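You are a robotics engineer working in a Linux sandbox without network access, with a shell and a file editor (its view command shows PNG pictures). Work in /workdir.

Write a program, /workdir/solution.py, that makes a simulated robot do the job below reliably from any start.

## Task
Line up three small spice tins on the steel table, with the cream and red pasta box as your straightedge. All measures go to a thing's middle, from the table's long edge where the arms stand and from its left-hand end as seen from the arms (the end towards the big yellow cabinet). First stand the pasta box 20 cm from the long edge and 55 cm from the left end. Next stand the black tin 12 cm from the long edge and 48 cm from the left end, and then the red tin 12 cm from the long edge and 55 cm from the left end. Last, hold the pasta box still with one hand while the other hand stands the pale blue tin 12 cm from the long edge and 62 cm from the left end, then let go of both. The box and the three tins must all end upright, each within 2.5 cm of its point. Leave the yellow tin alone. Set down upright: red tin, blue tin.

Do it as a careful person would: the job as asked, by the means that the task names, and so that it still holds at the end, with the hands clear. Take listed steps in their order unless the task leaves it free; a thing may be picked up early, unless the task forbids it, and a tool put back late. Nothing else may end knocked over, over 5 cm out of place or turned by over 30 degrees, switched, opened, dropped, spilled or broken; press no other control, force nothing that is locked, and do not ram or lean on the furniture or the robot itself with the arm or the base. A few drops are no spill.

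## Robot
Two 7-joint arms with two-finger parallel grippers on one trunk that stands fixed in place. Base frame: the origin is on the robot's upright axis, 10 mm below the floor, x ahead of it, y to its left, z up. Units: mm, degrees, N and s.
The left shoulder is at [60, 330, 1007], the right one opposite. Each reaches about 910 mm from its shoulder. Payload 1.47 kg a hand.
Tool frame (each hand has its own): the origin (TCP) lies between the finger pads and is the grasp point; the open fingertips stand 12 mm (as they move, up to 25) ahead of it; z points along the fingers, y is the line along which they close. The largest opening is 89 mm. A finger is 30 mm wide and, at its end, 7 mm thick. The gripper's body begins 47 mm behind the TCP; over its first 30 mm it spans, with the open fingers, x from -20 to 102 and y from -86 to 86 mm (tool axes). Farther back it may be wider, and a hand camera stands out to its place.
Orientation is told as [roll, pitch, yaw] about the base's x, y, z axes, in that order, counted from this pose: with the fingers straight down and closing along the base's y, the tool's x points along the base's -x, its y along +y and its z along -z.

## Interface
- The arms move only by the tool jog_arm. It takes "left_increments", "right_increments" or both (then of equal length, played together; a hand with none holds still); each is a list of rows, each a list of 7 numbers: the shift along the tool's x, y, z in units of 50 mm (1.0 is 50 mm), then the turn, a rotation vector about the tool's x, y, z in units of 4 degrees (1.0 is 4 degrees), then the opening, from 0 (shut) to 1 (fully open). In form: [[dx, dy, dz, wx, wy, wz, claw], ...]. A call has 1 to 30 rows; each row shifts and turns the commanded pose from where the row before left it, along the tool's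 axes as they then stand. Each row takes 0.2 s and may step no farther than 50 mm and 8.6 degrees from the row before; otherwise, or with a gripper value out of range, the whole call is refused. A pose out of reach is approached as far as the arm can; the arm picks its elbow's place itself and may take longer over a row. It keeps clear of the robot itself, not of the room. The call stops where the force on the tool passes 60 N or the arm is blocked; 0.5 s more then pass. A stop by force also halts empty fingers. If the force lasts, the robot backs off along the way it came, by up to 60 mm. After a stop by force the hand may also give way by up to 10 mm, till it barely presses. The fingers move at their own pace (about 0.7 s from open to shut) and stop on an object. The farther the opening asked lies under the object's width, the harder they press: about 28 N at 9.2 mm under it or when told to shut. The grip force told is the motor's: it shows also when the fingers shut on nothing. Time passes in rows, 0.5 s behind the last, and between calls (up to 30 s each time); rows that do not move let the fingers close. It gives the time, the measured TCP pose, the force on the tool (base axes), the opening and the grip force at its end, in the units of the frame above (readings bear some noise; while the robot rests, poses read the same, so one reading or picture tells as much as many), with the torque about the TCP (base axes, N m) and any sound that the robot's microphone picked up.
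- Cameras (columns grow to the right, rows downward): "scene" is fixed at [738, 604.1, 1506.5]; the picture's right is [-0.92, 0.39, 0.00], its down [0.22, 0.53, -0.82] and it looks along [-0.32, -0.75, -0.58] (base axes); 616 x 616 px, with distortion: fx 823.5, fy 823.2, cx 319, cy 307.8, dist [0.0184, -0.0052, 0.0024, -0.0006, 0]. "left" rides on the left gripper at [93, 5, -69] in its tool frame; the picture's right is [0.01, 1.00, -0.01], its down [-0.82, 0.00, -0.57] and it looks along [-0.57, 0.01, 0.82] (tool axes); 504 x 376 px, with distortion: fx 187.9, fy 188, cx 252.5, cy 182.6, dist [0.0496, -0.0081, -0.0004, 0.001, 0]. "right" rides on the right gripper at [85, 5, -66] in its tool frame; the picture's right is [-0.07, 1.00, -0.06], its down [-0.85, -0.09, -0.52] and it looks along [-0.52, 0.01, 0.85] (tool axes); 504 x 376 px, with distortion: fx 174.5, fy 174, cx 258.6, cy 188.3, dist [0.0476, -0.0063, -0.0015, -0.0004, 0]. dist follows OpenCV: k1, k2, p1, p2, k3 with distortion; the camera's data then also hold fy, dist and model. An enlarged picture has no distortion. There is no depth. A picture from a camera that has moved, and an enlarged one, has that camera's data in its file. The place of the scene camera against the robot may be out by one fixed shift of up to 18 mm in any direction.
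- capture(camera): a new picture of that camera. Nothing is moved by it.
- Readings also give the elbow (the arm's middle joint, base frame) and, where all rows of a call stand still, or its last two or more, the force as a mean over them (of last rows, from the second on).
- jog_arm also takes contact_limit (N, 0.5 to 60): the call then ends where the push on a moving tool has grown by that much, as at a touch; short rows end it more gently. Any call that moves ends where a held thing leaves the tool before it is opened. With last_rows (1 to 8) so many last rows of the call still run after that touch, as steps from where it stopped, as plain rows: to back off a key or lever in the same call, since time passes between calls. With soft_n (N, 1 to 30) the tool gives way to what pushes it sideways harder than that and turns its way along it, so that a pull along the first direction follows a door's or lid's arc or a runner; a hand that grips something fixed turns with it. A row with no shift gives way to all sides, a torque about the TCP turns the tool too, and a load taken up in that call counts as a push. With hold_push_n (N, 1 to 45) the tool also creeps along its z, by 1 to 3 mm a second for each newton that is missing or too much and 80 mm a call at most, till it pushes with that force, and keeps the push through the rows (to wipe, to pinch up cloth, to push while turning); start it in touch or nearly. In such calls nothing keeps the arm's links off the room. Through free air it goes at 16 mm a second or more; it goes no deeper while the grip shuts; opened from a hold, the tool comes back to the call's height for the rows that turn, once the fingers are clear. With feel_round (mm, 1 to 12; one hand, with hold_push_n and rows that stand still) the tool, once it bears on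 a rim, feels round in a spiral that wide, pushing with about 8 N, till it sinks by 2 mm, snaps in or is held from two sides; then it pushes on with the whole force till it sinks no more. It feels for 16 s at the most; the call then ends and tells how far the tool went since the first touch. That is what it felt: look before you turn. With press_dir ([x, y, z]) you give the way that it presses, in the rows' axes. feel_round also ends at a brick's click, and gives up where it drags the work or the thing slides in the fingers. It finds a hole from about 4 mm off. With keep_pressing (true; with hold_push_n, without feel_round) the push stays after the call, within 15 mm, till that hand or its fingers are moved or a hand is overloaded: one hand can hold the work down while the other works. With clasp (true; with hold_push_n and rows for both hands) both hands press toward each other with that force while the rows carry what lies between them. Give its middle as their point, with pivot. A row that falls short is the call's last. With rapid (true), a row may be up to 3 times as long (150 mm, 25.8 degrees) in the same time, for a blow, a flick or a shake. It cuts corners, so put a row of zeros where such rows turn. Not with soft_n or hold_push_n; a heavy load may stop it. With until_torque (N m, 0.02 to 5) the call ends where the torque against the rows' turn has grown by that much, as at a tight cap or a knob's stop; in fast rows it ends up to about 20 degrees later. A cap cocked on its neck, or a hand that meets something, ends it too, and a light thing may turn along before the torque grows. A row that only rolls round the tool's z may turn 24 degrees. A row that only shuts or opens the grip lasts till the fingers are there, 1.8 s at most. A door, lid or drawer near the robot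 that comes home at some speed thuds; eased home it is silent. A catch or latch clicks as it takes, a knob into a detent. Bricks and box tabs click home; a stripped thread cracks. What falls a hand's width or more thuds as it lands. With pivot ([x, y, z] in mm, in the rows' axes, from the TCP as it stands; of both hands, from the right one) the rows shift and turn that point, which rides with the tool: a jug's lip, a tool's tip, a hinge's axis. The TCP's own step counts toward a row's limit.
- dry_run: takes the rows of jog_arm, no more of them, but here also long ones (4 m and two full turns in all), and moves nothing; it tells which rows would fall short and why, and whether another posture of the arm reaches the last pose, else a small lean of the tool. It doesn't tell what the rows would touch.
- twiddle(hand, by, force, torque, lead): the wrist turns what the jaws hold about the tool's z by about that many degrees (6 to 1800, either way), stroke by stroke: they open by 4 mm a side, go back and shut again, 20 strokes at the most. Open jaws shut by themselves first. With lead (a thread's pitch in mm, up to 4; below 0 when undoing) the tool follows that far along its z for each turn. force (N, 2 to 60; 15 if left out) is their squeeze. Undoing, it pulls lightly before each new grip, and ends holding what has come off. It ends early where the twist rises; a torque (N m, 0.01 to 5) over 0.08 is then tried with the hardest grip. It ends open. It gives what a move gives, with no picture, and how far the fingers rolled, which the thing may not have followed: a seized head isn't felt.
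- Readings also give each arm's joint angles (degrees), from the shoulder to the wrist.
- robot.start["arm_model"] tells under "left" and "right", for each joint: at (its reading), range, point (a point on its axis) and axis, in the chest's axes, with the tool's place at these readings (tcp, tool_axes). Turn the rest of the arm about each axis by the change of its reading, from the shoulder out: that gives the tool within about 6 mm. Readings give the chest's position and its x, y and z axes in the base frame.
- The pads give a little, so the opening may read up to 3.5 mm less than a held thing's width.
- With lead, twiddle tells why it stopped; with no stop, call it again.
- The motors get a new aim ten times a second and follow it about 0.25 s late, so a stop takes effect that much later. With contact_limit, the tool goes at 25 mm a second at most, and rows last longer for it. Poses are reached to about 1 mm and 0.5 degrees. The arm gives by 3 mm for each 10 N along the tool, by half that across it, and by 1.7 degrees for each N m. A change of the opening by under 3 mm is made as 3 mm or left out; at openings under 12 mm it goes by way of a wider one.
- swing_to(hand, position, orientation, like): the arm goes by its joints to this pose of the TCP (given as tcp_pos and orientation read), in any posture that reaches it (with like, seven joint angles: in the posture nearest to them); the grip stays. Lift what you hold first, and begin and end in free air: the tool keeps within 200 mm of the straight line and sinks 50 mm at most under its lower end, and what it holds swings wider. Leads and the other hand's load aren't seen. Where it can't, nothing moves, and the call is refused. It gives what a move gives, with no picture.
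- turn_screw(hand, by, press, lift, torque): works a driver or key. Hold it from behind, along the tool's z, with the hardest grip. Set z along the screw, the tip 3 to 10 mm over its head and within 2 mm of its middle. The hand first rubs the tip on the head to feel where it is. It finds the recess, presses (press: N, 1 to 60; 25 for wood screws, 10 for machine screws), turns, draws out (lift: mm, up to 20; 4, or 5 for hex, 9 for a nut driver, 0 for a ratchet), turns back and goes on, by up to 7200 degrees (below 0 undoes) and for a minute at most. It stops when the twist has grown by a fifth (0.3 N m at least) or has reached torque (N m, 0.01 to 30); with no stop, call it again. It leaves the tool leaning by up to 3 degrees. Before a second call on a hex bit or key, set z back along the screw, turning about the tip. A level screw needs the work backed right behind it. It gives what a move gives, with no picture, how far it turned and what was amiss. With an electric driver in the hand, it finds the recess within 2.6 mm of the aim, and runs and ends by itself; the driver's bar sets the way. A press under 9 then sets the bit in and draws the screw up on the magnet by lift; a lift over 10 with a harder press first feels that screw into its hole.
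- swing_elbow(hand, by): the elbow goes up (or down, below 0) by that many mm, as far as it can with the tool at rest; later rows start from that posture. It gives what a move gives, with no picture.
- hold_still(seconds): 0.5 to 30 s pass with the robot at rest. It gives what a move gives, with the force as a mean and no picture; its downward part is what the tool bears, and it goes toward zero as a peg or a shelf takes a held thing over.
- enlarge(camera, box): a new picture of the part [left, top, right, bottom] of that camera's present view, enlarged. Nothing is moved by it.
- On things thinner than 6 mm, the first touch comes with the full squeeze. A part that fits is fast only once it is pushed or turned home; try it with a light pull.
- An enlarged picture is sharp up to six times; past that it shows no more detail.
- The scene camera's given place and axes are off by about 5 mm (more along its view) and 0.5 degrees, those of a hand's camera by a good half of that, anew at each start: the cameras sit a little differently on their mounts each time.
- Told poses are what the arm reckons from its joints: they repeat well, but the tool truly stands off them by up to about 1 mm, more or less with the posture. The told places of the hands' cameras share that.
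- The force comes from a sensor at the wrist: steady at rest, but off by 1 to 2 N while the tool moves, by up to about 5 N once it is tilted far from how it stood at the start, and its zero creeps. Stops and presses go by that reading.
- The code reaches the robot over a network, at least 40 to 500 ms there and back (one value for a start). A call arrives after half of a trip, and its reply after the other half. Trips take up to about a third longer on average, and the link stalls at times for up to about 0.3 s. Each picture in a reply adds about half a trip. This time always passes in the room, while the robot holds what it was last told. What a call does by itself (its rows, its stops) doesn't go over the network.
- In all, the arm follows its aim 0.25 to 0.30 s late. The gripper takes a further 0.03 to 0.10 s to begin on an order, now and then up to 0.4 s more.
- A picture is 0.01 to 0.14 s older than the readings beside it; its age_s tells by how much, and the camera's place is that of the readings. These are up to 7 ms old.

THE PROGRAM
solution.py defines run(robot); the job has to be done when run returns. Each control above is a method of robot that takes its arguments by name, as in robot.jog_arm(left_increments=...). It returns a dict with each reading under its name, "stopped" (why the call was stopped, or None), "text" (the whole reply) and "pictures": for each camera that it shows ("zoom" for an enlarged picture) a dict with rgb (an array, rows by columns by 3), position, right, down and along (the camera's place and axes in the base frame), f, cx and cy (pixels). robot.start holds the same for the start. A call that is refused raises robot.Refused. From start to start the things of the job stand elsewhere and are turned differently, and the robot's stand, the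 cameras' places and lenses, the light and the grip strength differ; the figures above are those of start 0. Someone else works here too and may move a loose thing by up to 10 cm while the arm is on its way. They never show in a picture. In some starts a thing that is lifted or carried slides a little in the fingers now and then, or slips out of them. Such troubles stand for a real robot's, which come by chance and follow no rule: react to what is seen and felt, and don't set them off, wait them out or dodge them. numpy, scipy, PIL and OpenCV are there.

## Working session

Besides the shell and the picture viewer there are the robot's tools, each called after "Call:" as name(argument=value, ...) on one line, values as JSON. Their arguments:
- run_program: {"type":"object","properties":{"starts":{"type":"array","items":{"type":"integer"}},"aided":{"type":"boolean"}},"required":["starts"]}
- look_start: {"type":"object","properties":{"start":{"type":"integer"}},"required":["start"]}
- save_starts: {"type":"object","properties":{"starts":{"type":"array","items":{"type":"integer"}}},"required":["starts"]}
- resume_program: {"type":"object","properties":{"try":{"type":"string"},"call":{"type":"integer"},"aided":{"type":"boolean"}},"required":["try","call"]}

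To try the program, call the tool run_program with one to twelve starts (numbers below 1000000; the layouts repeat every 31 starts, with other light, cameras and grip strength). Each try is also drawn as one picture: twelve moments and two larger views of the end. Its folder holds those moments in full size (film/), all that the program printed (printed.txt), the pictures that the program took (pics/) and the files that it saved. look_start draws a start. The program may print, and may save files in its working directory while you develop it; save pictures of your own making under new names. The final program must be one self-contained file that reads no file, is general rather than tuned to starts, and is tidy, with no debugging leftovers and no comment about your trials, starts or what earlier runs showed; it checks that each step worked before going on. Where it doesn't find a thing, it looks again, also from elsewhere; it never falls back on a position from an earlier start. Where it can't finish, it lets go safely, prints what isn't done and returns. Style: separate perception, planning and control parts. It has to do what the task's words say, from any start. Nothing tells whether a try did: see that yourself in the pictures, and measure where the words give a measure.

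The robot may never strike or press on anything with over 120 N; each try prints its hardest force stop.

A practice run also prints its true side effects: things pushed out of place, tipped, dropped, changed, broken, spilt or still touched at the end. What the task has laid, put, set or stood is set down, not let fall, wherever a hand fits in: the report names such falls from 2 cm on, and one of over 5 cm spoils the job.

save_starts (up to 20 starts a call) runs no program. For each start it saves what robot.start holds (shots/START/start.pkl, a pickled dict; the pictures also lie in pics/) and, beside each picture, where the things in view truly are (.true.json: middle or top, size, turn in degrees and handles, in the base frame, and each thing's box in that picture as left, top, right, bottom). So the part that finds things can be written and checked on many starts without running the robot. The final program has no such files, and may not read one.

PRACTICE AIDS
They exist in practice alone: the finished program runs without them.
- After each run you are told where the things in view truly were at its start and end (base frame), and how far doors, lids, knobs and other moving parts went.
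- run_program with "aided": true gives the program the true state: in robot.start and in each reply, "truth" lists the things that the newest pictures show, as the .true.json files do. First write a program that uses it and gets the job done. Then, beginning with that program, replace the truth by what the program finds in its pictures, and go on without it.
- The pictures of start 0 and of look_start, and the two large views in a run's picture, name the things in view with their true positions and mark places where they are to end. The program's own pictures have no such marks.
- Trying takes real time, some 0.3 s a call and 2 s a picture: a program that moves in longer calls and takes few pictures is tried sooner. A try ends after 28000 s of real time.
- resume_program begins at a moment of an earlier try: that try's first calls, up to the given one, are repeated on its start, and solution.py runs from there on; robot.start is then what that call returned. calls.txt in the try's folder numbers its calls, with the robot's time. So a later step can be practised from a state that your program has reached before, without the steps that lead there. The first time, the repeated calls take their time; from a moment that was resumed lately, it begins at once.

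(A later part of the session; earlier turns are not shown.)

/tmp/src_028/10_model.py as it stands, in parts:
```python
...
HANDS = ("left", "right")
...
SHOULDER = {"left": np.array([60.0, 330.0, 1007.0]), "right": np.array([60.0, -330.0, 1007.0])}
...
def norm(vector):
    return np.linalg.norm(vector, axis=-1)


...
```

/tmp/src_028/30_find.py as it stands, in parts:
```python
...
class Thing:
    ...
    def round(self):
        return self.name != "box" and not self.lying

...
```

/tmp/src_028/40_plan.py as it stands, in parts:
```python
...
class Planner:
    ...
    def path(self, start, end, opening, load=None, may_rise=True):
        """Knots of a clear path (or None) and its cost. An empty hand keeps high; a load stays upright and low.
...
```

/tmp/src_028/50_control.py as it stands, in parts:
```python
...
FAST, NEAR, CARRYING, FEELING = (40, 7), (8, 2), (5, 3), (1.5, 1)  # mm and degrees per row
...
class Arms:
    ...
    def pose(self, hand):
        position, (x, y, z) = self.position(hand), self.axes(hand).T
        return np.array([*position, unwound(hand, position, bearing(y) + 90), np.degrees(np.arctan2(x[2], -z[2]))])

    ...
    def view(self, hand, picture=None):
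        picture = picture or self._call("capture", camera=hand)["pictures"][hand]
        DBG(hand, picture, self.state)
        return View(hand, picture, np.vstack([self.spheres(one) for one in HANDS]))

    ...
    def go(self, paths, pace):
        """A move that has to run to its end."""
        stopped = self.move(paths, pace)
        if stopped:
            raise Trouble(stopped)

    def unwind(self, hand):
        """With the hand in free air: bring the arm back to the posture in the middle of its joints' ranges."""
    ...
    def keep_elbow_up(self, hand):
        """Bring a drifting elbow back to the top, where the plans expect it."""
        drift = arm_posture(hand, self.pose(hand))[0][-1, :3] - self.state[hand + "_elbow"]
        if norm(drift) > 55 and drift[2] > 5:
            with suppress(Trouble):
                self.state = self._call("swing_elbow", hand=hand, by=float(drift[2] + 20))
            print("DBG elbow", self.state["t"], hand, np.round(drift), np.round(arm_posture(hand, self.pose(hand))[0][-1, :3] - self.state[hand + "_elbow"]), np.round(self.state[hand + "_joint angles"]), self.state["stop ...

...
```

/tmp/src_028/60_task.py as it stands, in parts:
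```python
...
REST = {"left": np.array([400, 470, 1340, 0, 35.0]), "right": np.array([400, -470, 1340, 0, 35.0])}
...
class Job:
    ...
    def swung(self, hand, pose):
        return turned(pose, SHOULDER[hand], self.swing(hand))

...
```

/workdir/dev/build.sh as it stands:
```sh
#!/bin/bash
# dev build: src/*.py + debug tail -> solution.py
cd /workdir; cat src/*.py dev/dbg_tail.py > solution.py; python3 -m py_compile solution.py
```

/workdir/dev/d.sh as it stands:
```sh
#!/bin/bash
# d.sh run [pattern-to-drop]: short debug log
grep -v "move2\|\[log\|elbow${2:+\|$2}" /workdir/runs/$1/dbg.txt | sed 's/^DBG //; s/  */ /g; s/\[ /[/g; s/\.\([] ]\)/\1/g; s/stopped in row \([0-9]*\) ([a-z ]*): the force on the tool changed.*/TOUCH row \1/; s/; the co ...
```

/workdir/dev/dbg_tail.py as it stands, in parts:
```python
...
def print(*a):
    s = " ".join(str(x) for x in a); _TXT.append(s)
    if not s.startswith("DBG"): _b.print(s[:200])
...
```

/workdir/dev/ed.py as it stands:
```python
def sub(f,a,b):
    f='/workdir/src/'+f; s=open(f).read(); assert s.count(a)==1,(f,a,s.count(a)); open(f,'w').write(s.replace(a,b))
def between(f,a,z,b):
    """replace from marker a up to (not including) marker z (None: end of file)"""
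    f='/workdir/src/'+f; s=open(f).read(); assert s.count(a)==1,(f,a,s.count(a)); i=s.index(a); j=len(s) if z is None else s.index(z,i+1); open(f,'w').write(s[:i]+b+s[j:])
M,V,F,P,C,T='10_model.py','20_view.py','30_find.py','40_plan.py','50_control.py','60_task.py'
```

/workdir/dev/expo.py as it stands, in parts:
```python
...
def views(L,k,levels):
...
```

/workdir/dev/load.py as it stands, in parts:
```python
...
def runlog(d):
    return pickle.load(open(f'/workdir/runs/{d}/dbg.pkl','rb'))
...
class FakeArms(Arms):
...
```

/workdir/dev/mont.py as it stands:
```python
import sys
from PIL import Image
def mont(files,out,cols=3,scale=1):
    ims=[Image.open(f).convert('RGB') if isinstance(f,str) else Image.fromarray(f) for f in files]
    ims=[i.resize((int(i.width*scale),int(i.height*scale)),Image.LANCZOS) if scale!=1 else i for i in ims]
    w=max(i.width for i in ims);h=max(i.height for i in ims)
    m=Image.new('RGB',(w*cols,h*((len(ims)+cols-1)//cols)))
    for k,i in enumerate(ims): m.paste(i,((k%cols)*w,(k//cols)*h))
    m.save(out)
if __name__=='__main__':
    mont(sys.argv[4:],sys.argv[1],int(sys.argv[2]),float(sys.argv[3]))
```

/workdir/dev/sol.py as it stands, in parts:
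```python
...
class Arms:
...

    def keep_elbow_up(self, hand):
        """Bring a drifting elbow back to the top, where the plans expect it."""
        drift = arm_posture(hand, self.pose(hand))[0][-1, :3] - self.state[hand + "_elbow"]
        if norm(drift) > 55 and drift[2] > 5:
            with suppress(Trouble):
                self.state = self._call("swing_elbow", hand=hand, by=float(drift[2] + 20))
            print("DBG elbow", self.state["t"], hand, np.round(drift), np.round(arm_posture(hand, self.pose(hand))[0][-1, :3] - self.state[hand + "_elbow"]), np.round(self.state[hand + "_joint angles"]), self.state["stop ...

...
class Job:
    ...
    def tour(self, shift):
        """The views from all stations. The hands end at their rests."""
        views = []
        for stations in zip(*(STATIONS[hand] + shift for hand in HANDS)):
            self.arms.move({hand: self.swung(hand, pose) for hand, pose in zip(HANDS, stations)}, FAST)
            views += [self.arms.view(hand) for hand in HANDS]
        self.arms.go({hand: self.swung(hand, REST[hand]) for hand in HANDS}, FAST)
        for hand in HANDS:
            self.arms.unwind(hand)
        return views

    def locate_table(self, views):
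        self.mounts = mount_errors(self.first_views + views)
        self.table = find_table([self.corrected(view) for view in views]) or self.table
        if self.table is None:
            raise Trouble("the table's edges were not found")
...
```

View /workdir/runs/028_start58/film.png

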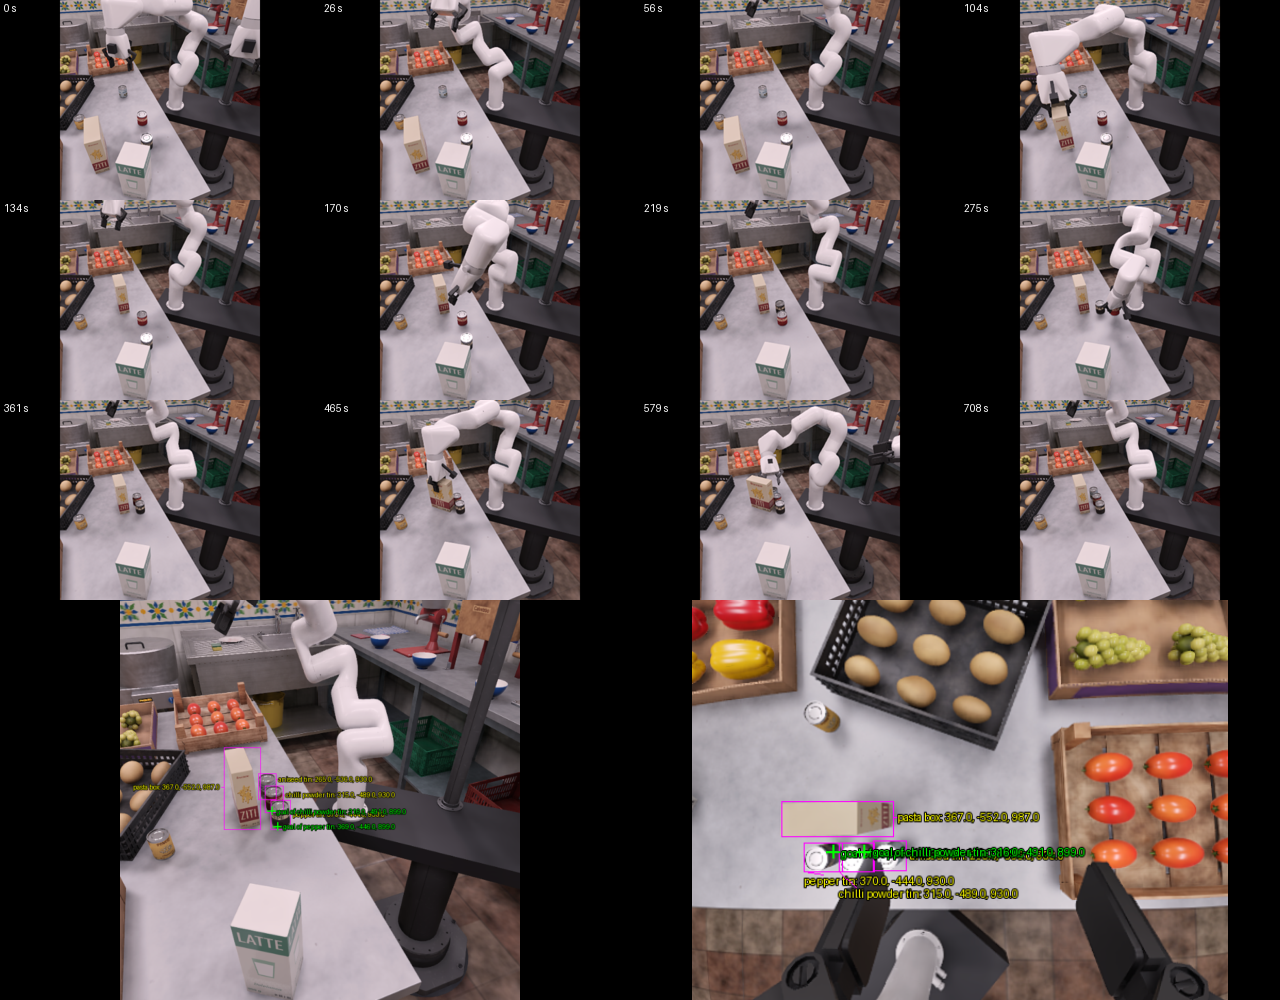

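```bash
cd /workdir && cp -r src /tmp/src_028; W=150 dev/d.sh 028_start28 strain | sed -n 2,16p; echo; W=150 dev/d.sh 028_start58 strain | awk '/SWIVEL 45/{f=1} f' | grep -v "^scene\|^plan" | head -28
```

```text
plan box left 54.7 PUSH -22 skew 30 [1.6 51.1] [739 262 934 30 56] 0 [739 262 934 30 56] rise 0
move 60.0 left [524 390 1291 8 34] [0.1 -0.5 -0.3 -0.1 -0.4] [0.1, -0.1, 0.0] 0.0 22.8 [-84 -36 44 94 42 82 -26] 
move 63.2 left [633 305 1238 28 42] [0.1 -0.7 0.3 -0.3 0.3] [0.3, -0.1, 0.2] 0.0 22.3 [-51 -8 57 94 -20 56 41] 
move 64.8 left [719 262 1135 30 56] [-0.2 0.1 0.6 0.3 -0.3] [-0.1, -0.2, 0.3] 0.0 21.7 [-35 17 59 96 -73 55 83] 
confirm box [0.7 -0.2 0 ] [0.3 -0.6 0.1] 0.1 0.98
move 75.4 left [739 262 934 30 56] [-0.1 0.2 0.1 -0.2 0.1] [-0.4, -0.1, 0.0] 0.0 22.0 [-19 31 39 103 -98 49 110] 
move 79.8 left [766 262 934 30 56] [-0.8 0.6 -0.5 -0.3 0.1] [-1.2, -0.4, 0.3] 0.0 22.5 [-18 36 38 97 -98 49 107] 
move 83.8 left [790 263 934 30 56] [-0 0.9 0.2 0.3 0.1] [-1.1, 0.3, 0.8] 0.0 22.4 [-16 40 37 90 -97 50 104] 
move 88.0 left [731 262 1017 30 56] [-0.1 0.3 -0.9 0.1 -0.1] [-0.1, 0.0, 0.1] 0.0 21.9 [-23 22 43 103 -85 48 100] 
move 91.8 left [719 262 1135 30 56] [-1 -0.2 -0.2 0 -0.1] [0.2, -0.3, 0.2] 0.0 22.2 [-28 14 49 97 -69 51 83] 
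move 94.9 left [621 307 1237 31 43] [0.1 -0.2 0.3 -0.2 0.1] [0.0, -0.2, 0.3] 0.0 22.0 [-37 -9 44 96 -24 57 47] 
move 96.7 left [509 386 1297 20 35] [0.4 -0.2 -0.1 0.1 0.1] [0.1, 0.3, -0.3] 0.0 22.3 [-30 -24 18 98 2 69 9] 
move 98.4 left [400 470 1340 0 35] [0.5 1 0.3 -0.1 -0.1] [0.0, -0.4, 0.1] 0.0 22.3 [-24 -30 -6 94 14 85 -27] 
scene [498 499.9 896.9] 0.33 box [832 213] [139 58 202] 76 yellow [889 33] black [584 263] blue [725 -299] red [567 126] done set()
plan box left 23.1 TURN -36 skew -30 [4.8 1.1 7.7] offset 47 depth 60 [818 164 1039 46 88] 89 [792 181 1039 10 88] rise 0

move 446.6 right [241 -627 1288 -15 26] [0.8 0.7 0.2 -0.1 0.2] [0.8, 0.4, 0.2] 89.0 0.1 [44 -64 -29 92 -48 115 6] 
move 451.7 right [309 -581 1222 17 12] [-0.6 -0 0.6 -0.1 0.1] [0.3, -0.2, 0.3] 89.0 0.2 [-34 -22 -14 97 6 99 -63] 
move 453.4 right [367 -554 1122 41 0] [-0.8 -0.4 -0.7 0.4 -0.2] [0.2, 0.0, 0.1] 89.0 0.0 [-27 -18 -8 110 -2 88 -75] 
confirm box [3 -0.5 0 ] [0.3 1.1 0.7] -1.1 1.0
move 458.2 right [367 -554 1042 41 0] [0.3 -0.4 0.5 -0.2 0.3] [0.2, 0.2, 0.3] 89.0 0.1 [-29 -19 -6 124 -2 75 -75] 
fingers 459.7 right 38.0 49.9 25.8 [-0.4, 0.7, 1.5] [0.19, 0.06, 0.06] 
move 465.2 right [367 -554 1042 86 0] [0.5 0.5 0.6 -0.3 -0.1] [-0.2, 0.3, 2.9] 49.9 25.4 [-22 -20 -12 124 -4 75 -118] 
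fingers 466.8 right 89.0 89.0 0.1 [0.0, 0.1, 0.4] [-0.02, 0.0, 0.01] 
move 469.8 right [367 -554 1122 86 -0] [0.1 0.3 0.2 0.1 -0.2] [0.2, 0.3, 0.2] 89.0 0.1 [-21 -18 -12 110 -4 88 -118] 
move 473.0 right [316 -575 1231 46 10] [0.1 0.1 0 0.2 -0 ] [0.3, 0.0, 0.4] 89.0 0.0 [-28 -16 -17 88 5 107 -89] 
move 475.5 right [251 -624 1301 -1 23] [-1.1 -0.5 -0.4 -0 0.1] [0.8, 0.1, 0.5] 89.0 0.0 [-41 -21 -20 85 13 103 -56] 
move 478.0 right [171 -680 1340 -50 35] [0.4 0.1 0 0.1 0.4] [1.0, 1.1, -0.1] 89.0 0.1 [-56 -32 -14 95 5 82 -20] 
move 512.6 left [418 186 1321 -49 39] [-0.7 0.7 0.1 0.1 -0.2] [-0.6, 0.5, 0.4] 89.0 0.1 [-91 -53 28 94 80 127 -69] 
move 516.3 left [407 59 1305 -75 43] [-0.4 -0.5 0.4 0.2 -0 ] [-0.5, 0.3, 0.7] 89.0 0.0 [-11 -25 20 98 47 84 -60] 
move 518.0 left [399 -70 1285 -94 53] [-0.5 0 0 -0.1 -0.1] [-0.6, 0.3, 0.3] 89.0 0.0 [-2 -11 29 94 54 75 -71] 
move 519.6 left [397 -203 1251 -105 63] [0.5 -0.1 -0.2 -0.1 -0 ] [0.0, 0.4, 0.3] 89.0 0.0 [9 10 38 85 55 61 -78] 
move 521.5 left [392 -331 1218 -112 80] [0 0.4 -0.2 0.4 -0.1] [-0.3, 0.7, 0.1] 89.0 0.0 [21 36 47 70 56 47 -88] 
move 524.4 left [375 -422 1119 -94 84] [-0.4 0.2 0 -0.3 0 ] [-0.4, 1.0, 0.1] 89.0 0.1 [40 43 38 70 88 19 -116] 
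confirm box [-0.1 5.4 0 ] [0 -0.1 -0 ] -0.3 1.0
move 531.8 left [370 -501 1039 -94 84] [0.1 -0.6 -0.1 0.3 0 ] [-0.5, 0.7, 0.5] 89.0 0.1 [62 64 14 39 91 24 -107] 
fingers 533.3 left 38.5 49.9 25.5 [-0.2, 1.2, 0.7] [0.18, -0.01, 0.1] 
move 537.6 right [217 -646 1244 -22 43] [-1.1 0 0.4 0 -0.1] [1.1, 0.6, 0.1] 89.0 0.1 [35 -86 -26 116 -56 100 12] 
move 541.7 right [244 -626 1128 -2 49] [-1.6 0.3 -0.9 -0.1 0 ] [1.4, 0.1, 0.3] 89.0 0.2 [-59 -42 -20 139 37 69 -83] 
move 544.5 right [267 -609 1006 15 53] [0.1 -0.7 0.1 0.2 -0.2] [1.2, -0.3, 0.7] 89.0 0.1 [-62 -26 -20 146 47 72 -116] 
confirm blue [2 0 62] 0.54
move 548.8 right [267 -609 934 15 53] [-0.7 -0.1 -0 0 0 ] [0.9, -0.3, 0.7] 89.0 0.0 [-60 -18 -23 151 52 65 -127] 
fingers 550.3 right 36.0 48.0 25.7 [1.0, -0.4, 0.7] [0.01, 0.18, 0.08] 
move 552.6 right [267 -609 964 15 53] [-0.1 0.2 0.5 -0.1 0 ] [1.1, -0.2, -0.1] 48.0 25.5 [-60 -22 -22 149 49 68 -122] 
```

```bash
cd /workdir/dev && cat > elb.py <<'EOF'
from load import *
L=runlog(sys.argv[1]); last=None; a=FakeArms(None); lo,hi=map(float,sys.argv[2:4])
for h,p,st in L:
    if h=='scene': print('--- scene') if last and lo<last<hi else 0; continue
    if st['t']!=last and lo<=st['t']<hi:
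        a.state=st
        print(st['t'],*[f"| {np.round(a.pose(k)).astype(int)} j{np.round(st[k+'_joint angles']).astype(int)} e{np.round(np.array(st[k+'_elbow'])-SHOULDER[k]).astype(int)}" for k in HANDS])
    last=st['t']
EOF
python3 elb.py 028_start58 0 60 | sed 's/  */ /g; s/\[ /[/g'; python3 elb.py 028_start58 478 514 | sed 's/  */ /g; s/\[ /[/g'; grep "elbow" ../runs/028_start58/dbg.txt | sed 's/  */ /g' | cut -c1-150 | head -20
```

```text
0.0 | [318 -30 1207 -180 0] j[47 0 7 77 0 103 -126] e[30 -41 293] | [357 -534 1148 -180 0] j[-56 -22 16 108 6 93 139] e[-22 59 291]
4.0 | [294 6 1286 -91 17] j[39 -14 6 81 14 100 -43] e[-17 7 297] | [357 -535 1287 -95 16] j[-45 -16 15 81 -11 107 62] e[-12 32 296]
7.7 | [294 5 1288 0 35] j[14 -28 38 94 -10 86 50] e[-107 -6 278] | [358 -534 1288 0 35] j[-16 -37 -18 106 8 79 -33] e[-135 22 264]
9.7 | [360 149 1400 10 42] j[8 -27 25 80 -17 93 38] e[-94 -8 282] | [340 -660 1370 10 42] j[-2 -6 -64 64 36 104 -63] e[-9 -47 294]
12.4 | [559 70 1329 -15 35] j[12 4 21 66 -12 77 17] e[62 -32 289] | [520 -620 1295 15 35] j[-1 10 -55 64 41 93 -60] e[83 -44 283]
16.5 | [721 279 1290 -10 40] j[-4 17 10 60 1 64 -6] e[134 1 266] | [719 -302 1290 10 40] j[28 19 -40 60 24 67 -18] e[134 34 264]
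19.7 | [539 530 1315 -35 35] j[-36 11 -3 55 35 101 -63] e[84 66 278] | [580 -80 1331 20 35] j[53 7 -29 63 1 76 4] e[69 48 286]
23.3 | [360 490 1400 -20 42] j[-41 -20 -10 76 37 105 -55] e[-46 -28 293] | [360 -149 1400 -10 42] j[59 -22 0 78 -40 103 53] e[-30 -51 292]
26.5 | [399 470 1339 0 35] j[-48 -30 6 94 25 88 -36] e[-64 -79 280] | [401 -471 1340 0 35] j[64 -54 -30 91 -45 100 16] e[-67 -199 211]
36.3 | [256 40 1401 -15 42] j[-42 -55 26 77 45 106 -2] e[-142 -159 208] | [-14 -756 1370 -40 42] j[30 -64 -22 61 -68 121 -11] e[-197 -139 174]
39.7 | [404 -117 1330 -40 35] j[-66 -39 66 63 54 91 -12] e[-24 -175 240] | [133 -869 1295 -35 35] j[51 -65 -38 62 -76 112 -11] e[-132 -212 162]
43.2 | [637 6 1289 -35 40] j[-108 -39 89 57 64 81 -28] e[106 -158 229] | [507 -816 1291 -40 40] j[92 -56 -61 55 -86 93 17] e[56 -225 187]
46.3 | [578 308 1315 -60 35] j[-147 -22 104 53 63 113 -72] e[129 -23 267] | [586 -568 1329 -30 35] j[108 -44 -61 59 -78 103 32] e[102 -163 227]
49.9 | [401 348 1401 -45 42] j[-93 -24 28 72 68 126 -69] e[28 -77 286] | [390 -445 1399 -60 42] j[80 -31 -28 75 -74 127 67] e[6 -114 275]
53.1 | [427 314 1339 -25 35] j[-97 -46 27 89 67 119 -60] e[45 -173 238] | [171 -681 1340 -50 35] j[61 -69 -10 88 -84 137 32] e[-114 -228 153]
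--- scene
478.0 | [427 313 1340 -25 35] j[-102 -47 27 89 70 123 -62] e[61 -175 233] | [172 -680 1340 -50 35] j[-56 -32 -14 95 5 82 -20] e[-73 86 276]
481.4 | [256 39 1399 -15 42] j[-52 -58 22 77 54 112 -7] e[-124 -188 195] | [-12 -757 1371 -40 42] j[-38 -10 -71 64 30 102 -59] e[-57 -18 292]
484.1 | [403 -117 1330 -40 35] j[-72 -46 58 61 67 98 -15] e[-15 -196 223] | [132 -869 1294 -35 35] j[-43 13 -67 64 46 95 -62] e[31 -95 280]
488.3 | [638 6 1290 -35 40] j[-109 -45 79 56 76 86 -30] e[115 -171 215] | [508 -817 1288 -40 40] j[-15 22 -52 59 32 69 -20] e[126 -76 259]
491.4 | [579 309 1316 -60 35] j[-147 -26 97 51 70 117 -73] e[139 -27 262] | [585 -567 1329 -30 35] j[22 8 -52 64 5 76 2] e[83 -11 286]
494.4 | [400 347 1400 -45 42] j[-101 -27 30 72 72 130 -70] e[42 -84 283] | [391 -444 1400 -60 42] j[31 -23 -11 78 -49 108 58] e[-51 -43 290]
497.5 | [427 313 1340 -25 35] j[-102 -48 27 88 70 123 -62] e[63 -176 232] | [172 -681 1341 -50 35] j[29 -59 -26 90 -57 110 22] e[-188 -130 190]
--- scene
512.6 | [417 186 1321 -49 39] j[-91 -53 28 94 80 127 -69] e[28 -205 214] | [173 -680 1341 -50 35] j[29 -59 -26 90 -57 110 22] e[-188 -130 191]
DBG elbow unwind 56.2 right [ 61. -69. -10. 88. -84. 137. 32.] [-52. -32. -16. 95. 2. 83. -18.] 
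DBG elbow 165.2 right [ 67. 173. 27.] [42. 59. 4.] [-20. -40. -11. 104. -24. 88. 28.] 
DBG elbow 194.4 right [ 6. -60. 6.] [ 5. -54. 5.] [-20. -24. 24. 139. -9. 77. 129.] 
DBG elbow 220.4 right [166. 104. 40.] [65. 15. 5.] [-55. -32. -15. 95. 4. 83. -19.] 
DBG elbow unwind 245.0 right [ 81. 30. -173. 94. 26. 88. -36.] [-52. -32. -16. 95. 2. 83. -18.] 
DBG elbow 309.0 right [78. 35. 8.] [59. 23. 5.] [-46. -29. -17. 94. 5. 103. -49.] 
DBG elbow 448.8 right [136. 265. 115.] [58. 23. 5.] [-44. -29. -17. 96. 10. 93. -43.] 
DBG elbow 514.5 left [-131. 218. 65.] [-2. 64. 3.] [-21. -32. 14. 99. 39. 88. -50.] 
DBG elbow 522.7 left [-50. -36. 13.] [-30. -23. 5.] [ 30. 32. 30. 69. 67. 53. -91.] 
DBG elbow 525.7 left [-52. -22. 14.] [-23. -11. 4.] [ 52. 39. 17. 70. 99. 27. -116.] 
DBG elbow 540.1 right [221. 328. 195.] [60. 8. 4.] [-68. -40. -10. 120. 29. 75. -57.] 
DBG elbow 542.9 right [95. 12. 12.] [59. 5. 5.] [-70. -39. -13. 138. 42. 74. -88.] 
DBG elbow 588.4 right [77. 6. 8.] [49. 3. 3.] [-74. -39. -10. 133. 39. 93. -99.] 
DBG elbow unwind 616.8 left [-142. 35. 158. 95. -7. 83. -11.] [-28. -30. 9. 94. 28. 89. -38.] 
DBG elbow unwind 645.5 left [-148. 34. 160. 95. -4. 83. -14.] [-28. -30. 9. 94. 28. 89. -38.] 
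DBG elbow 657.3 right [140. 253. 124.] [53. 18. 4.] [-45. -25. -19. 93. 16. 97. -58.] 
DBG elbow unwind 707.9 left [-143. 35. 158. 95. -7. 83. -12.] [-29. -30. 10. 93. 28. 90. -38.] 
```

```bash
cd /workdir && cat > /tmp/e5.py <<'EOF'
import sys; sys.path.insert(0,'/workdir/dev')
from ed import *
sub(C,'''    def keep_elbow_up(self, hand):
''','''    def keep_elbow_up(self, hand, allowed=55):
''')
sub(C,'if norm(drift) > 55 and drift[2] > 5:','if norm(drift) > allowed and drift[2] > 5:')
sub(T,'''            views += [self.arms.view(hand) for hand in HANDS]
        self.arms.go({hand: self.swung(hand, REST[hand]) for hand in HANDS}, FAST)
        for hand in HANDS:
            self.arms.unwind(hand)
''','''            for hand in HANDS:
                views.append(self.arms.view(hand))
                self.arms.keep_elbow_up(hand, allowed=140)
        self.arms.go({hand: self.swung(hand, REST[hand]) for hand in HANDS}, FAST)
        for hand in HANDS:
            self.arms.unwind(hand)
            self.arms.keep_elbow_up(hand, allowed=140)
''')
EOF
python3 /tmp/e5.py && dev/build.sh && cat dev/chk.py; du -sh runs; df -h /workdir | tail -1
```

```text
"""stdin rows: start edge_x edge_y yaw box(x y) black(x y) red(x y) blue(x y)"""
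import sys,numpy as np
for l in sys.stdin:
    if not l.strip(): continue
    s,ex,ey,yaw,*p=map(float,l.split()); h=np.radians(yaw-90); i=np.array([np.cos(h),np.sin(h)]); a=np.array([i[1],-i[0]])
    P=np.reshape(p,(4,2))-[ex,ey]; M=np.column_stack([P@i+130,P@a+700])
    print(int(s),np.round(np.linalg.norm(M-[(200,550),(120,480),(120,550),(120,620)],axis=1),1))
10G	runs
/dev/vda        252G   12G   70G  15% /
```

Call:
run_program(starts=[89,120,151,182,213,121,152,183,51,52,57,60])

```text
start 89: the program ran to its end; ended at 669 s after 348 calls; force stops 0; side effects: none; picture: runs/029_start89/film.png
truly, at the start (base frame, mm): pasta box middle [684.0, -466.0, 987.0], turned 41.0 degrees; sorting table edge top [209.0, -597.0, 899.0], turned 41.0 degrees; pepper tin middle [567.0, -318.0, 930.0], turned -116.0 degrees; chilli powder tin middle [443.0, -397.0, 930.0], turned 111.0 degrees; aniseed tin middle [273.0, -605.0, 930.0], turned 45.0 degrees; pine nut tin middle [569.0, -662.0, 930.0], turned 41.0 degrees
truly, at the end (base frame, mm): pasta box middle [367.0, -552.0, 987.0], turned 41.0 degrees; sorting table edge top [209.0, -597.0, 899.0], turned 41.0 degrees; pepper tin middle [370.0, -444.0, 930.0], turned -131.0 degrees; chilli powder tin middle [316.0, -490.0, 930.0], turned 124.0 degrees; aniseed tin middle [264.0, -536.0, 930.0], turned 68.0 degrees

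start 120: the program ran to its end; ended at 846 s after 385 calls; force stops 0; side effects: none; picture: runs/029_start120/film.png
truly, at the start (base frame, mm): pasta box middle [684.0, -466.0, 987.0], turned 41.0 degrees; sorting table edge top [209.0, -597.0, 899.0], turned 41.0 degrees; pepper tin middle [567.0, -318.0, 930.0], turned -116.0 degrees; chilli powder tin middle [443.0, -397.0, 930.0], turned 111.0 degrees; aniseed tin middle [273.0, -605.0, 930.0], turned 45.0 degrees; pine nut tin middle [569.0, -662.0, 930.0], turned 41.0 degrees; milk carton middle [732.0, -280.0, 994.0], turned -81.0 degrees
truly, at the end (base frame, mm): pasta box middle [361.0, -548.0, 987.0], turned 41.0 degrees; sorting table edge top [209.0, -597.0, 899.0], turned 41.0 degrees; pepper tin middle [367.0, -445.0, 930.0], turned -110.0 degrees; chilli powder tin middle [313.0, -490.0, 930.0], turned 125.0 degrees; aniseed tin middle [263.0, -536.0, 930.0], turned 45.0 degrees
Looking again: the black tin was held up on its way and set down

start 151: the program ran to its end; ended at 750 s after 340 calls; force stops 0; side effects: none; picture: runs/029_start151/film.png
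truly, at the start (base frame, mm): pasta box middle [684.0, -466.0, 987.0], turned 41.0 degrees; sorting table edge top [209.0, -597.0, 899.0], turned 41.0 degrees; pepper tin middle [567.0, -318.0, 930.0], turned -116.0 degrees; chilli powder tin middle [443.0, -397.0, 930.0], turned 111.0 degrees; aniseed tin middle [273.0, -605.0, 930.0], turned 45.0 degrees; milk carton middle [732.0, -280.0, 994.0], turned -81.0 degrees; pine nut tin middle [569.0, -662.0, 930.0], turned 41.0 degrees
truly, at the end (base frame, mm): pasta box middle [371.0, -553.0, 987.0], turned 41.0 degrees; sorting table edge top [209.0, -597.0, 899.0], turned 41.0 degrees; pepper tin middle [371.0, -443.0, 930.0], turned -123.0 degrees; chilli powder tin middle [317.0, -490.0, 930.0], turned 126.0 degrees; aniseed tin middle [265.0, -538.0, 930.0], turned 67.0 degrees

start 182: the program ran to its end; ended at 728 s after 378 calls; force stops 0; side effects: none; picture: runs/029_start182/film.png
truly, at the start (base frame, mm): pasta box middle [684.0, -466.0, 987.0], turned 41.0 degrees; sorting table edge top [209.0, -597.0, 899.0], turned 41.0 degrees; pepper tin middle [567.0, -318.0, 930.0], turned -116.0 degrees; chilli powder tin middle [443.0, -397.0, 930.0], turned 111.0 degrees; aniseed tin middle [273.0, -605.0, 930.0], turned 45.0 degrees; pine nut tin middle [569.0, -662.0, 930.0], turned 41.0 degrees
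truly, at the end (base frame, mm): pasta box middle [364.0, -553.0, 987.0], turned 41.0 degrees; sorting table edge top [209.0, -597.0, 899.0], turned 41.0 degrees; pepper tin middle [367.0, -449.0, 930.0], turned 170.0 degrees; chilli powder tin middle [315.0, -491.0, 930.0], turned 125.0 degrees; aniseed tin middle [262.0, -537.0, 930.0], turned 64.0 degrees
Looking again: the black tin is not where it was

start 213: the program ran to its end; ended at 707 s after 386 calls; force stops 0; side effects: none; picture: runs/029_start213/film.png
truly, at the start (base frame, mm): pasta box middle [684.0, -466.0, 987.0], turned 41.0 degrees; sorting table edge top [209.0, -597.0, 899.0], turned 41.0 degrees; pepper tin middle [567.0, -318.0, 930.0], turned -116.0 degrees; chilli powder tin middle [443.0, -397.0, 930.0], turned 111.0 degrees; aniseed tin middle [273.0, -605.0, 930.0], turned 45.0 degrees
truly, at the end (base frame, mm): pasta box middle [366.0, -552.0, 987.0], turned 41.0 degrees; sorting table edge top [209.0, -597.0, 899.0], turned 41.0 degrees; pepper tin middle [371.0, -444.0, 930.0], turned -168.0 degrees; chilli powder tin middle [317.0, -493.0, 930.0], turned 126.0 degrees; aniseed tin middle [264.0, -537.0, 930.0], turned 76.0 degrees
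Looking again: the black tin was not found
Looking again: the black tin was not found

start 121: the program ran to its end; ended at 936 s after 405 calls; force stops 0; side effects: none; picture: runs/029_start121/film.png
truly, at the start (base frame, mm): pasta box middle [810.0, 213.0, 1000.0], turned 90.0 degrees; sorting table edge top [631.0, -199.0, 898.0], turned 90.0 degrees; pepper tin middle [583.0, 263.0, 929.0], turned -79.0 degrees; chilli powder tin middle [567.0, 125.0, 929.0], turned 169.0 degrees; aniseed tin middle [724.0, -299.0, 929.0], turned 44.0 degrees
truly, at the end (base frame, mm): pasta box middle [700.0, -49.0, 1000.0], turned -90.0 degrees; sorting table edge top [631.0, -199.0, 898.0], turned 90.0 degrees; pepper tin middle [621.0, 18.0, 929.0], turned -117.0 degrees; chilli powder tin middle [619.0, -50.0, 929.0], turned 154.0 degrees; aniseed tin middle [616.0, -127.0, 929.0], turned 60.0 degrees
Looking again: the pasta box is not where it was
Looking again: the pasta box is not where it was
Looking again: the red tin is not where it was

start 152: the program ran to its end; ended at 767 s after 411 calls; force stops 0; side effects: none; picture: runs/029_start152/film.png
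truly, at the start (base frame, mm): pasta box middle [810.0, 213.0, 1000.0], turned 90.0 degrees; sorting table edge top [631.0, -199.0, 898.0], turned 90.0 degrees; pepper tin middle [583.0, 263.0, 929.0], turned -79.0 degrees; chilli powder tin middle [567.0, 125.0, 929.0], turned 169.0 degrees; aniseed tin middle [724.0, -299.0, 929.0], turned 44.0 degrees
truly, at the end (base frame, mm): pasta box middle [703.0, -48.0, 1000.0], turned -90.0 degrees; sorting table edge top [631.0, -199.0, 898.0], turned 90.0 degrees; pepper tin middle [619.0, 18.0, 929.0], turned -97.0 degrees; chilli powder tin middle [621.0, -49.0, 929.0], turned 146.0 degrees; aniseed tin middle [620.0, -128.0, 929.0], turned 67.0 degrees
Looking again: the pasta box slipped out of the fingers
Looking again: the pasta box slipped out of the fingers

start 183: the program ran to its end; ended at 740 s after 364 calls; force stops 0; side effects: none; picture: runs/029_start183/film.png
truly, at the start (base frame, mm): pasta box middle [809.0, 213.0, 1000.0], turned 90.0 degrees; sorting table edge top [631.0, -199.0, 898.0], turned 90.0 degrees; pepper tin middle [583.0, 263.0, 929.0], turned -79.0 degrees; chilli powder tin middle [567.0, 126.0, 929.0], turned 169.0 degrees; aniseed tin middle [724.0, -298.0, 929.0], turned 44.0 degrees
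truly, at the end (base frame, mm): pasta box middle [702.0, -49.0, 1000.0], turned -90.0 degrees; sorting table edge top [631.0, -199.0, 898.0], turned 90.0 degrees; pepper tin middle [619.0, 21.0, 929.0], turned -110.0 degrees; chilli powder tin middle [622.0, -50.0, 929.0], turned -148.0 degrees; aniseed tin middle [622.0, -119.0, 929.0], turned 59.0 degrees
Looking again: the red tin is not where it was

start 51: the program ran to its end; ended at 541 s after 296 calls; force stops 0; side effects: none; picture: runs/029_start51/film.png
truly, at the start (base frame, mm): pasta box middle [741.0, 142.0, 997.0], turned 95.0 degrees; sorting table edge top [620.0, -231.0, 906.0], turned 95.0 degrees; pepper tin middle [608.0, 226.0, 937.0], turned -169.0 degrees; chilli powder tin middle [502.0, 85.0, 937.0], turned -91.0 degrees; aniseed tin middle [723.0, -288.0, 937.0], turned 146.0 degrees
truly, at the end (base frame, mm): pasta box middle [681.0, -84.0, 997.0], turned 95.0 degrees; sorting table edge top [620.0, -231.0, 906.0], turned 95.0 degrees; pepper tin middle [590.0, -17.0, 937.0], turned 172.0 degrees; chilli powder tin middle [600.0, -83.0, 937.0], turned -136.0 degrees; aniseed tin middle [605.0, -154.0, 937.0], turned 143.0 degrees
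Looking again: the black tin is not where it was

start 52: the program ran to its end; ended at 438 s after 238 calls; force stops 0; side effects: none; picture: runs/029_start52/film.png
truly, at the start (base frame, mm): pasta box middle [625.0, 194.0, 993.0], turned 92.0 degrees; sorting table edge top [543.0, -279.0, 902.0], turned 92.0 degrees; pepper tin middle [497.0, 237.0, 933.0], turned 4.0 degrees; chilli powder tin middle [427.0, 137.0, 933.0], turned -71.0 degrees; aniseed tin middle [592.0, -265.0, 933.0], turned -98.0 degrees; coffee brick middle [585.0, -453.0, 975.0], turned -105.0 degrees
truly, at the end (base frame, mm): pasta box middle [607.0, -127.0, 993.0], turned 91.0 degrees; sorting table edge top [543.0, -279.0, 902.0], turned 92.0 degrees; pepper tin middle [525.0, -61.0, 933.0], turned -10.0 degrees; chilli powder tin middle [530.0, -132.0, 933.0], turned -87.0 degrees; aniseed tin middle [531.0, -199.0, 933.0], turned -90.0 degrees; coffee brick middle [585.0, -453.0, 975.0], turned -105.0 degrees

start 57: the program ran to its end; ended at 400 s after 227 calls; force stops 0; side effects: none; picture: runs/029_start57/film.png
truly, at the start (base frame, mm): pasta box middle [747.0, 222.0, 987.0], turned 91.0 degrees; sorting table edge top [587.0, -214.0, 895.0], turned 91.0 degrees; pepper tin middle [634.0, 167.0, 926.0], turned 8.0 degrees; chilli powder tin middle [528.0, 108.0, 926.0], turned 35.0 degrees; aniseed tin middle [694.0, -168.0, 926.0], turned -94.0 degrees
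truly, at the end (base frame, mm): pasta box middle [654.0, -63.0, 987.0], turned 91.0 degrees; sorting table edge top [587.0, -214.0, 895.0], turned 91.0 degrees; pepper tin middle [574.0, 6.0, 926.0], turned -7.0 degrees; chilli powder tin middle [574.0, -65.0, 926.0], turned 12.0 degrees; aniseed tin middle [574.0, -134.0, 926.0], turned -94.0 degrees

start 60: the program ran to its end; ended at 402 s after 228 calls; force stops 0; side effects: none; picture: runs/029_start60/film.png
truly, at the start (base frame, mm): pasta box middle [694.0, 115.0, 998.0], turned 85.0 degrees; sorting table edge top [509.0, -319.0, 905.0], turned 85.0 degrees; pepper tin middle [555.0, 151.0, 936.0], turned 120.0 degrees; chilli powder tin middle [440.0, -25.0, 936.0], turned -153.0 degrees; aniseed tin middle [545.0, -304.0, 936.0], turned -96.0 degrees; water bottle middle [549.0, 318.0, 1037.0], turned -88.0 degrees; milk carton middle [471.0, -482.0, 998.0], turned 54.0 degrees
truly, at the end (base frame, mm): pasta box middle [591.0, -175.0, 998.0], turned 85.0 degrees; sorting table edge top [509.0, -319.0, 905.0], turned 85.0 degrees; pepper tin middle [519.0, -99.0, 936.0], turned 128.0 degrees; chilli powder tin middle [513.0, -169.0, 936.0], turned -146.0 degrees; aniseed tin middle [506.0, -239.0, 936.0], turned -50.0 degrees; milk carton middle [471.0, -482.0, 998.0], turned 54.0 degrees; water bottle middle [549.0, 318.0, 1037.0], turned -88.0 degrees
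```

```bash
cd /workdir; python3 dev/chk.py <<'EOF'
89 209 -597 41 367 -552 370 -444 316 -490 264 -536
120 209 -597 41 361 -548 367 -445 313 -490 263 -536
151 209 -597 41 371 -553 371 -443 317 -490 265 -538
182 209 -597 41 364 -553 367 -449 315 -491 262 -537
213 209 -597 41 366 -552 371 -444 317 -493 264 -537
121 631 -199 90 700 -49 621 18 619 -50 616 -127
152 631 -199 90 703 -48 619 18 621 -49 620 -128
183 631 -199 90 702 -49 619 21 622 -50 622 -119
51 620 -231 95 681 -84 590 -17 600 -83 605 -154
52 543 -279 92 607 -127 525 -61 530 -132 531 -199
57 587 -214 91 654 -63 574 6 574 -65 574 -134
60 509 -319 85 591 -175 519 -99 513 -169 506 -239
EOF
grep "DBG plan\|dry\|refused\|DBG scene\|odd" runs/029_start213/dbg.txt | sed 's/  */ /g; s/^DBG //; s/scene \[[^]]*\] [-0-9.]* //' | cut -c1-200 | tail -12; for s in 89 120 151 182; do grep "SWIVEL\|hold\|dry" runs/029_start$s/dbg.txt | sed 's/  */ /g; s/^DBG //' | sed 's/offset.*rise [0-9]*//' | cut -c1-150 | tr '\n' ';'; echo; done
```

```text
89 [1.3 1.9 1.1 1.5]
120 [7.9 1.5 2.8 1. ]
151 [3.3 3.3 1.7 2.4]
182 [4.4 4.2 0.6 0.8]
213 [2.2 2.8 2.4 1.2]
121 [1.  3.  2.2 9.4]
152 [2.2 3.6 0.  9.1]
183 [1.  2.  1.4 1. ]
51 [9.6 4.4 3.1 2.7]
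52 [0.8 1.6 3.4 0.9]
57 [0.4 0.9 0.9 1.6]
60 [1.  0.8 0.9 0.6]
plan black right 5.6 [4. 0.5 2.7 1.6] offset 0 depth 29 [ 567. -318. 934. -67. 23.] 89 [ 370. -445. 934. -120. 23.] rise 30
box [ 368. -553.] [121. 51. 177.] 41 yellow [ 569. -663.] red [ 444. -397.] black [ 370. -444.] blue [ 272. -606.] done {'black', 'box'}
plan red right 9.1 [6.8 0.5 5.9 2.3] offset 0 depth 29 [ 445. -396. 934. -120. 29.] 89 [ 317. -490. 934. -105. 29.] rise 30
box [ 368. -553.] [121. 51. 176.] 41 yellow [ 569. -662.] black [ 370. -443.] blue [ 272. -606.] red [ 315. -493.] done {'black', 'box', 'red'}
plan box right 2.4 SWIVEL 45 offset 0 [ 368. -553. 1040. 41. 0.] 89 [ 368. -553. 1040. 86. 0.] rise 0
box [ 367. -551.] [121. 52. 177.] 86 red [ 316. -493.] yellow [ 570. -663.] blue [ 272. -606.] done {'box', 'red'}
box [ 367. -551.] [121. 51. 177.] 86 red [ 316. -493.] black [ 370. -442.] yellow [ 568. -661.] blue [ 272. -605.] done {'black', 'box', 'red'}
plan blue right 2.4 [1.9 0.2 0.5 0.5] offset 0 depth 29 [ 269. -606. 932. 8. 53.] 89 [ 261. -539. 932. 38. 53.] rise 30 hold [ 370. -499. 1037. -94. 84.]
box [ 366. -551.] [121. 51. 177.] 86 red [ 317. -493.] blue [ 264. -538.] yellow [ 570. -663.] done {'box', 'blue', 'red'}
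box [ 366. -551.] [121. 51. 177.] 86 red [ 316. -492.] black [ 370. -442.] yellow [ 568. -661.] blue [ 264. -538.] done {'black', 'blue', 'red'}
plan box right 2.4 SWIVEL -46 offset 0 [ 366. -551. 1041. 86. 0.] 89 [ 366. -551. 1041. 41. 0.] rise 0
box [ 366. -552.] [121. 51. 177.] 41 blue [ 263. -537.] yellow [ 569. -663.] black [ 371. -443.] red [ 316. -492.] done {'black', 'box', 'blue', 'red'}
plan box right 2.4 SWIVEL 45 ;plan blue right 2.1 [1.7 0.2 0.4 0.4]  hold [ 372. -497. 1039. -95. 84.];plan box right 2.4 SWIVEL -44 ;
dry left hand would fall short: row 24 (row 24: the arm would meet the other arm; short by 9.0 mm and 0.0 degrees; another posture of the arm reaches ;dry left hand would fall short: row 24, 25, 26, 27 (row 24: the arm would meet the other arm; short by 43.0 mm and 1.0 degrees; another posture of the;plan box right 2.4 SWIVEL 45 ;plan blue right 2.0 [1.7 0.4 0.7 0.3]  hold [ 367. -495. 1024. -94. 78.];plan box right 2.4 SWIVEL -45 ;
plan box right 2.4 SWIVEL 45 ;plan blue right 2.2 [1.8 0.2 0.5 0.4]  hold [ 374. -503. 1037. -95. 88.];plan box right 2.3 SWIVEL -44 ;
dry left hand would fall short: row 22, 23, 24, 25, 26, 27, 28, 29, 30 (row 22: the arm would meet the other arm; short by 35.0 mm and 1.0 degrees; no;dry left hand would fall short: row 24, 25, 26 (row 24: the arm would meet the other arm; short by 31.0 mm and 2.0 degrees; another posture of the arm;dry left hand would fall short: row 22, 23, 24, 25, 26, 27, 28, 29, 30 (row 22: the arm would meet the other arm; short by 10.0 mm and 1.0 degrees; an;plan box right 2.4 SWIVEL 45 ;plan blue right 2.2 [1.8 0.2 0.5 0.4]  hold [ 368. -501. 1036. -95. 84.];plan box right 2.4 SWIVEL -45 ;
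```

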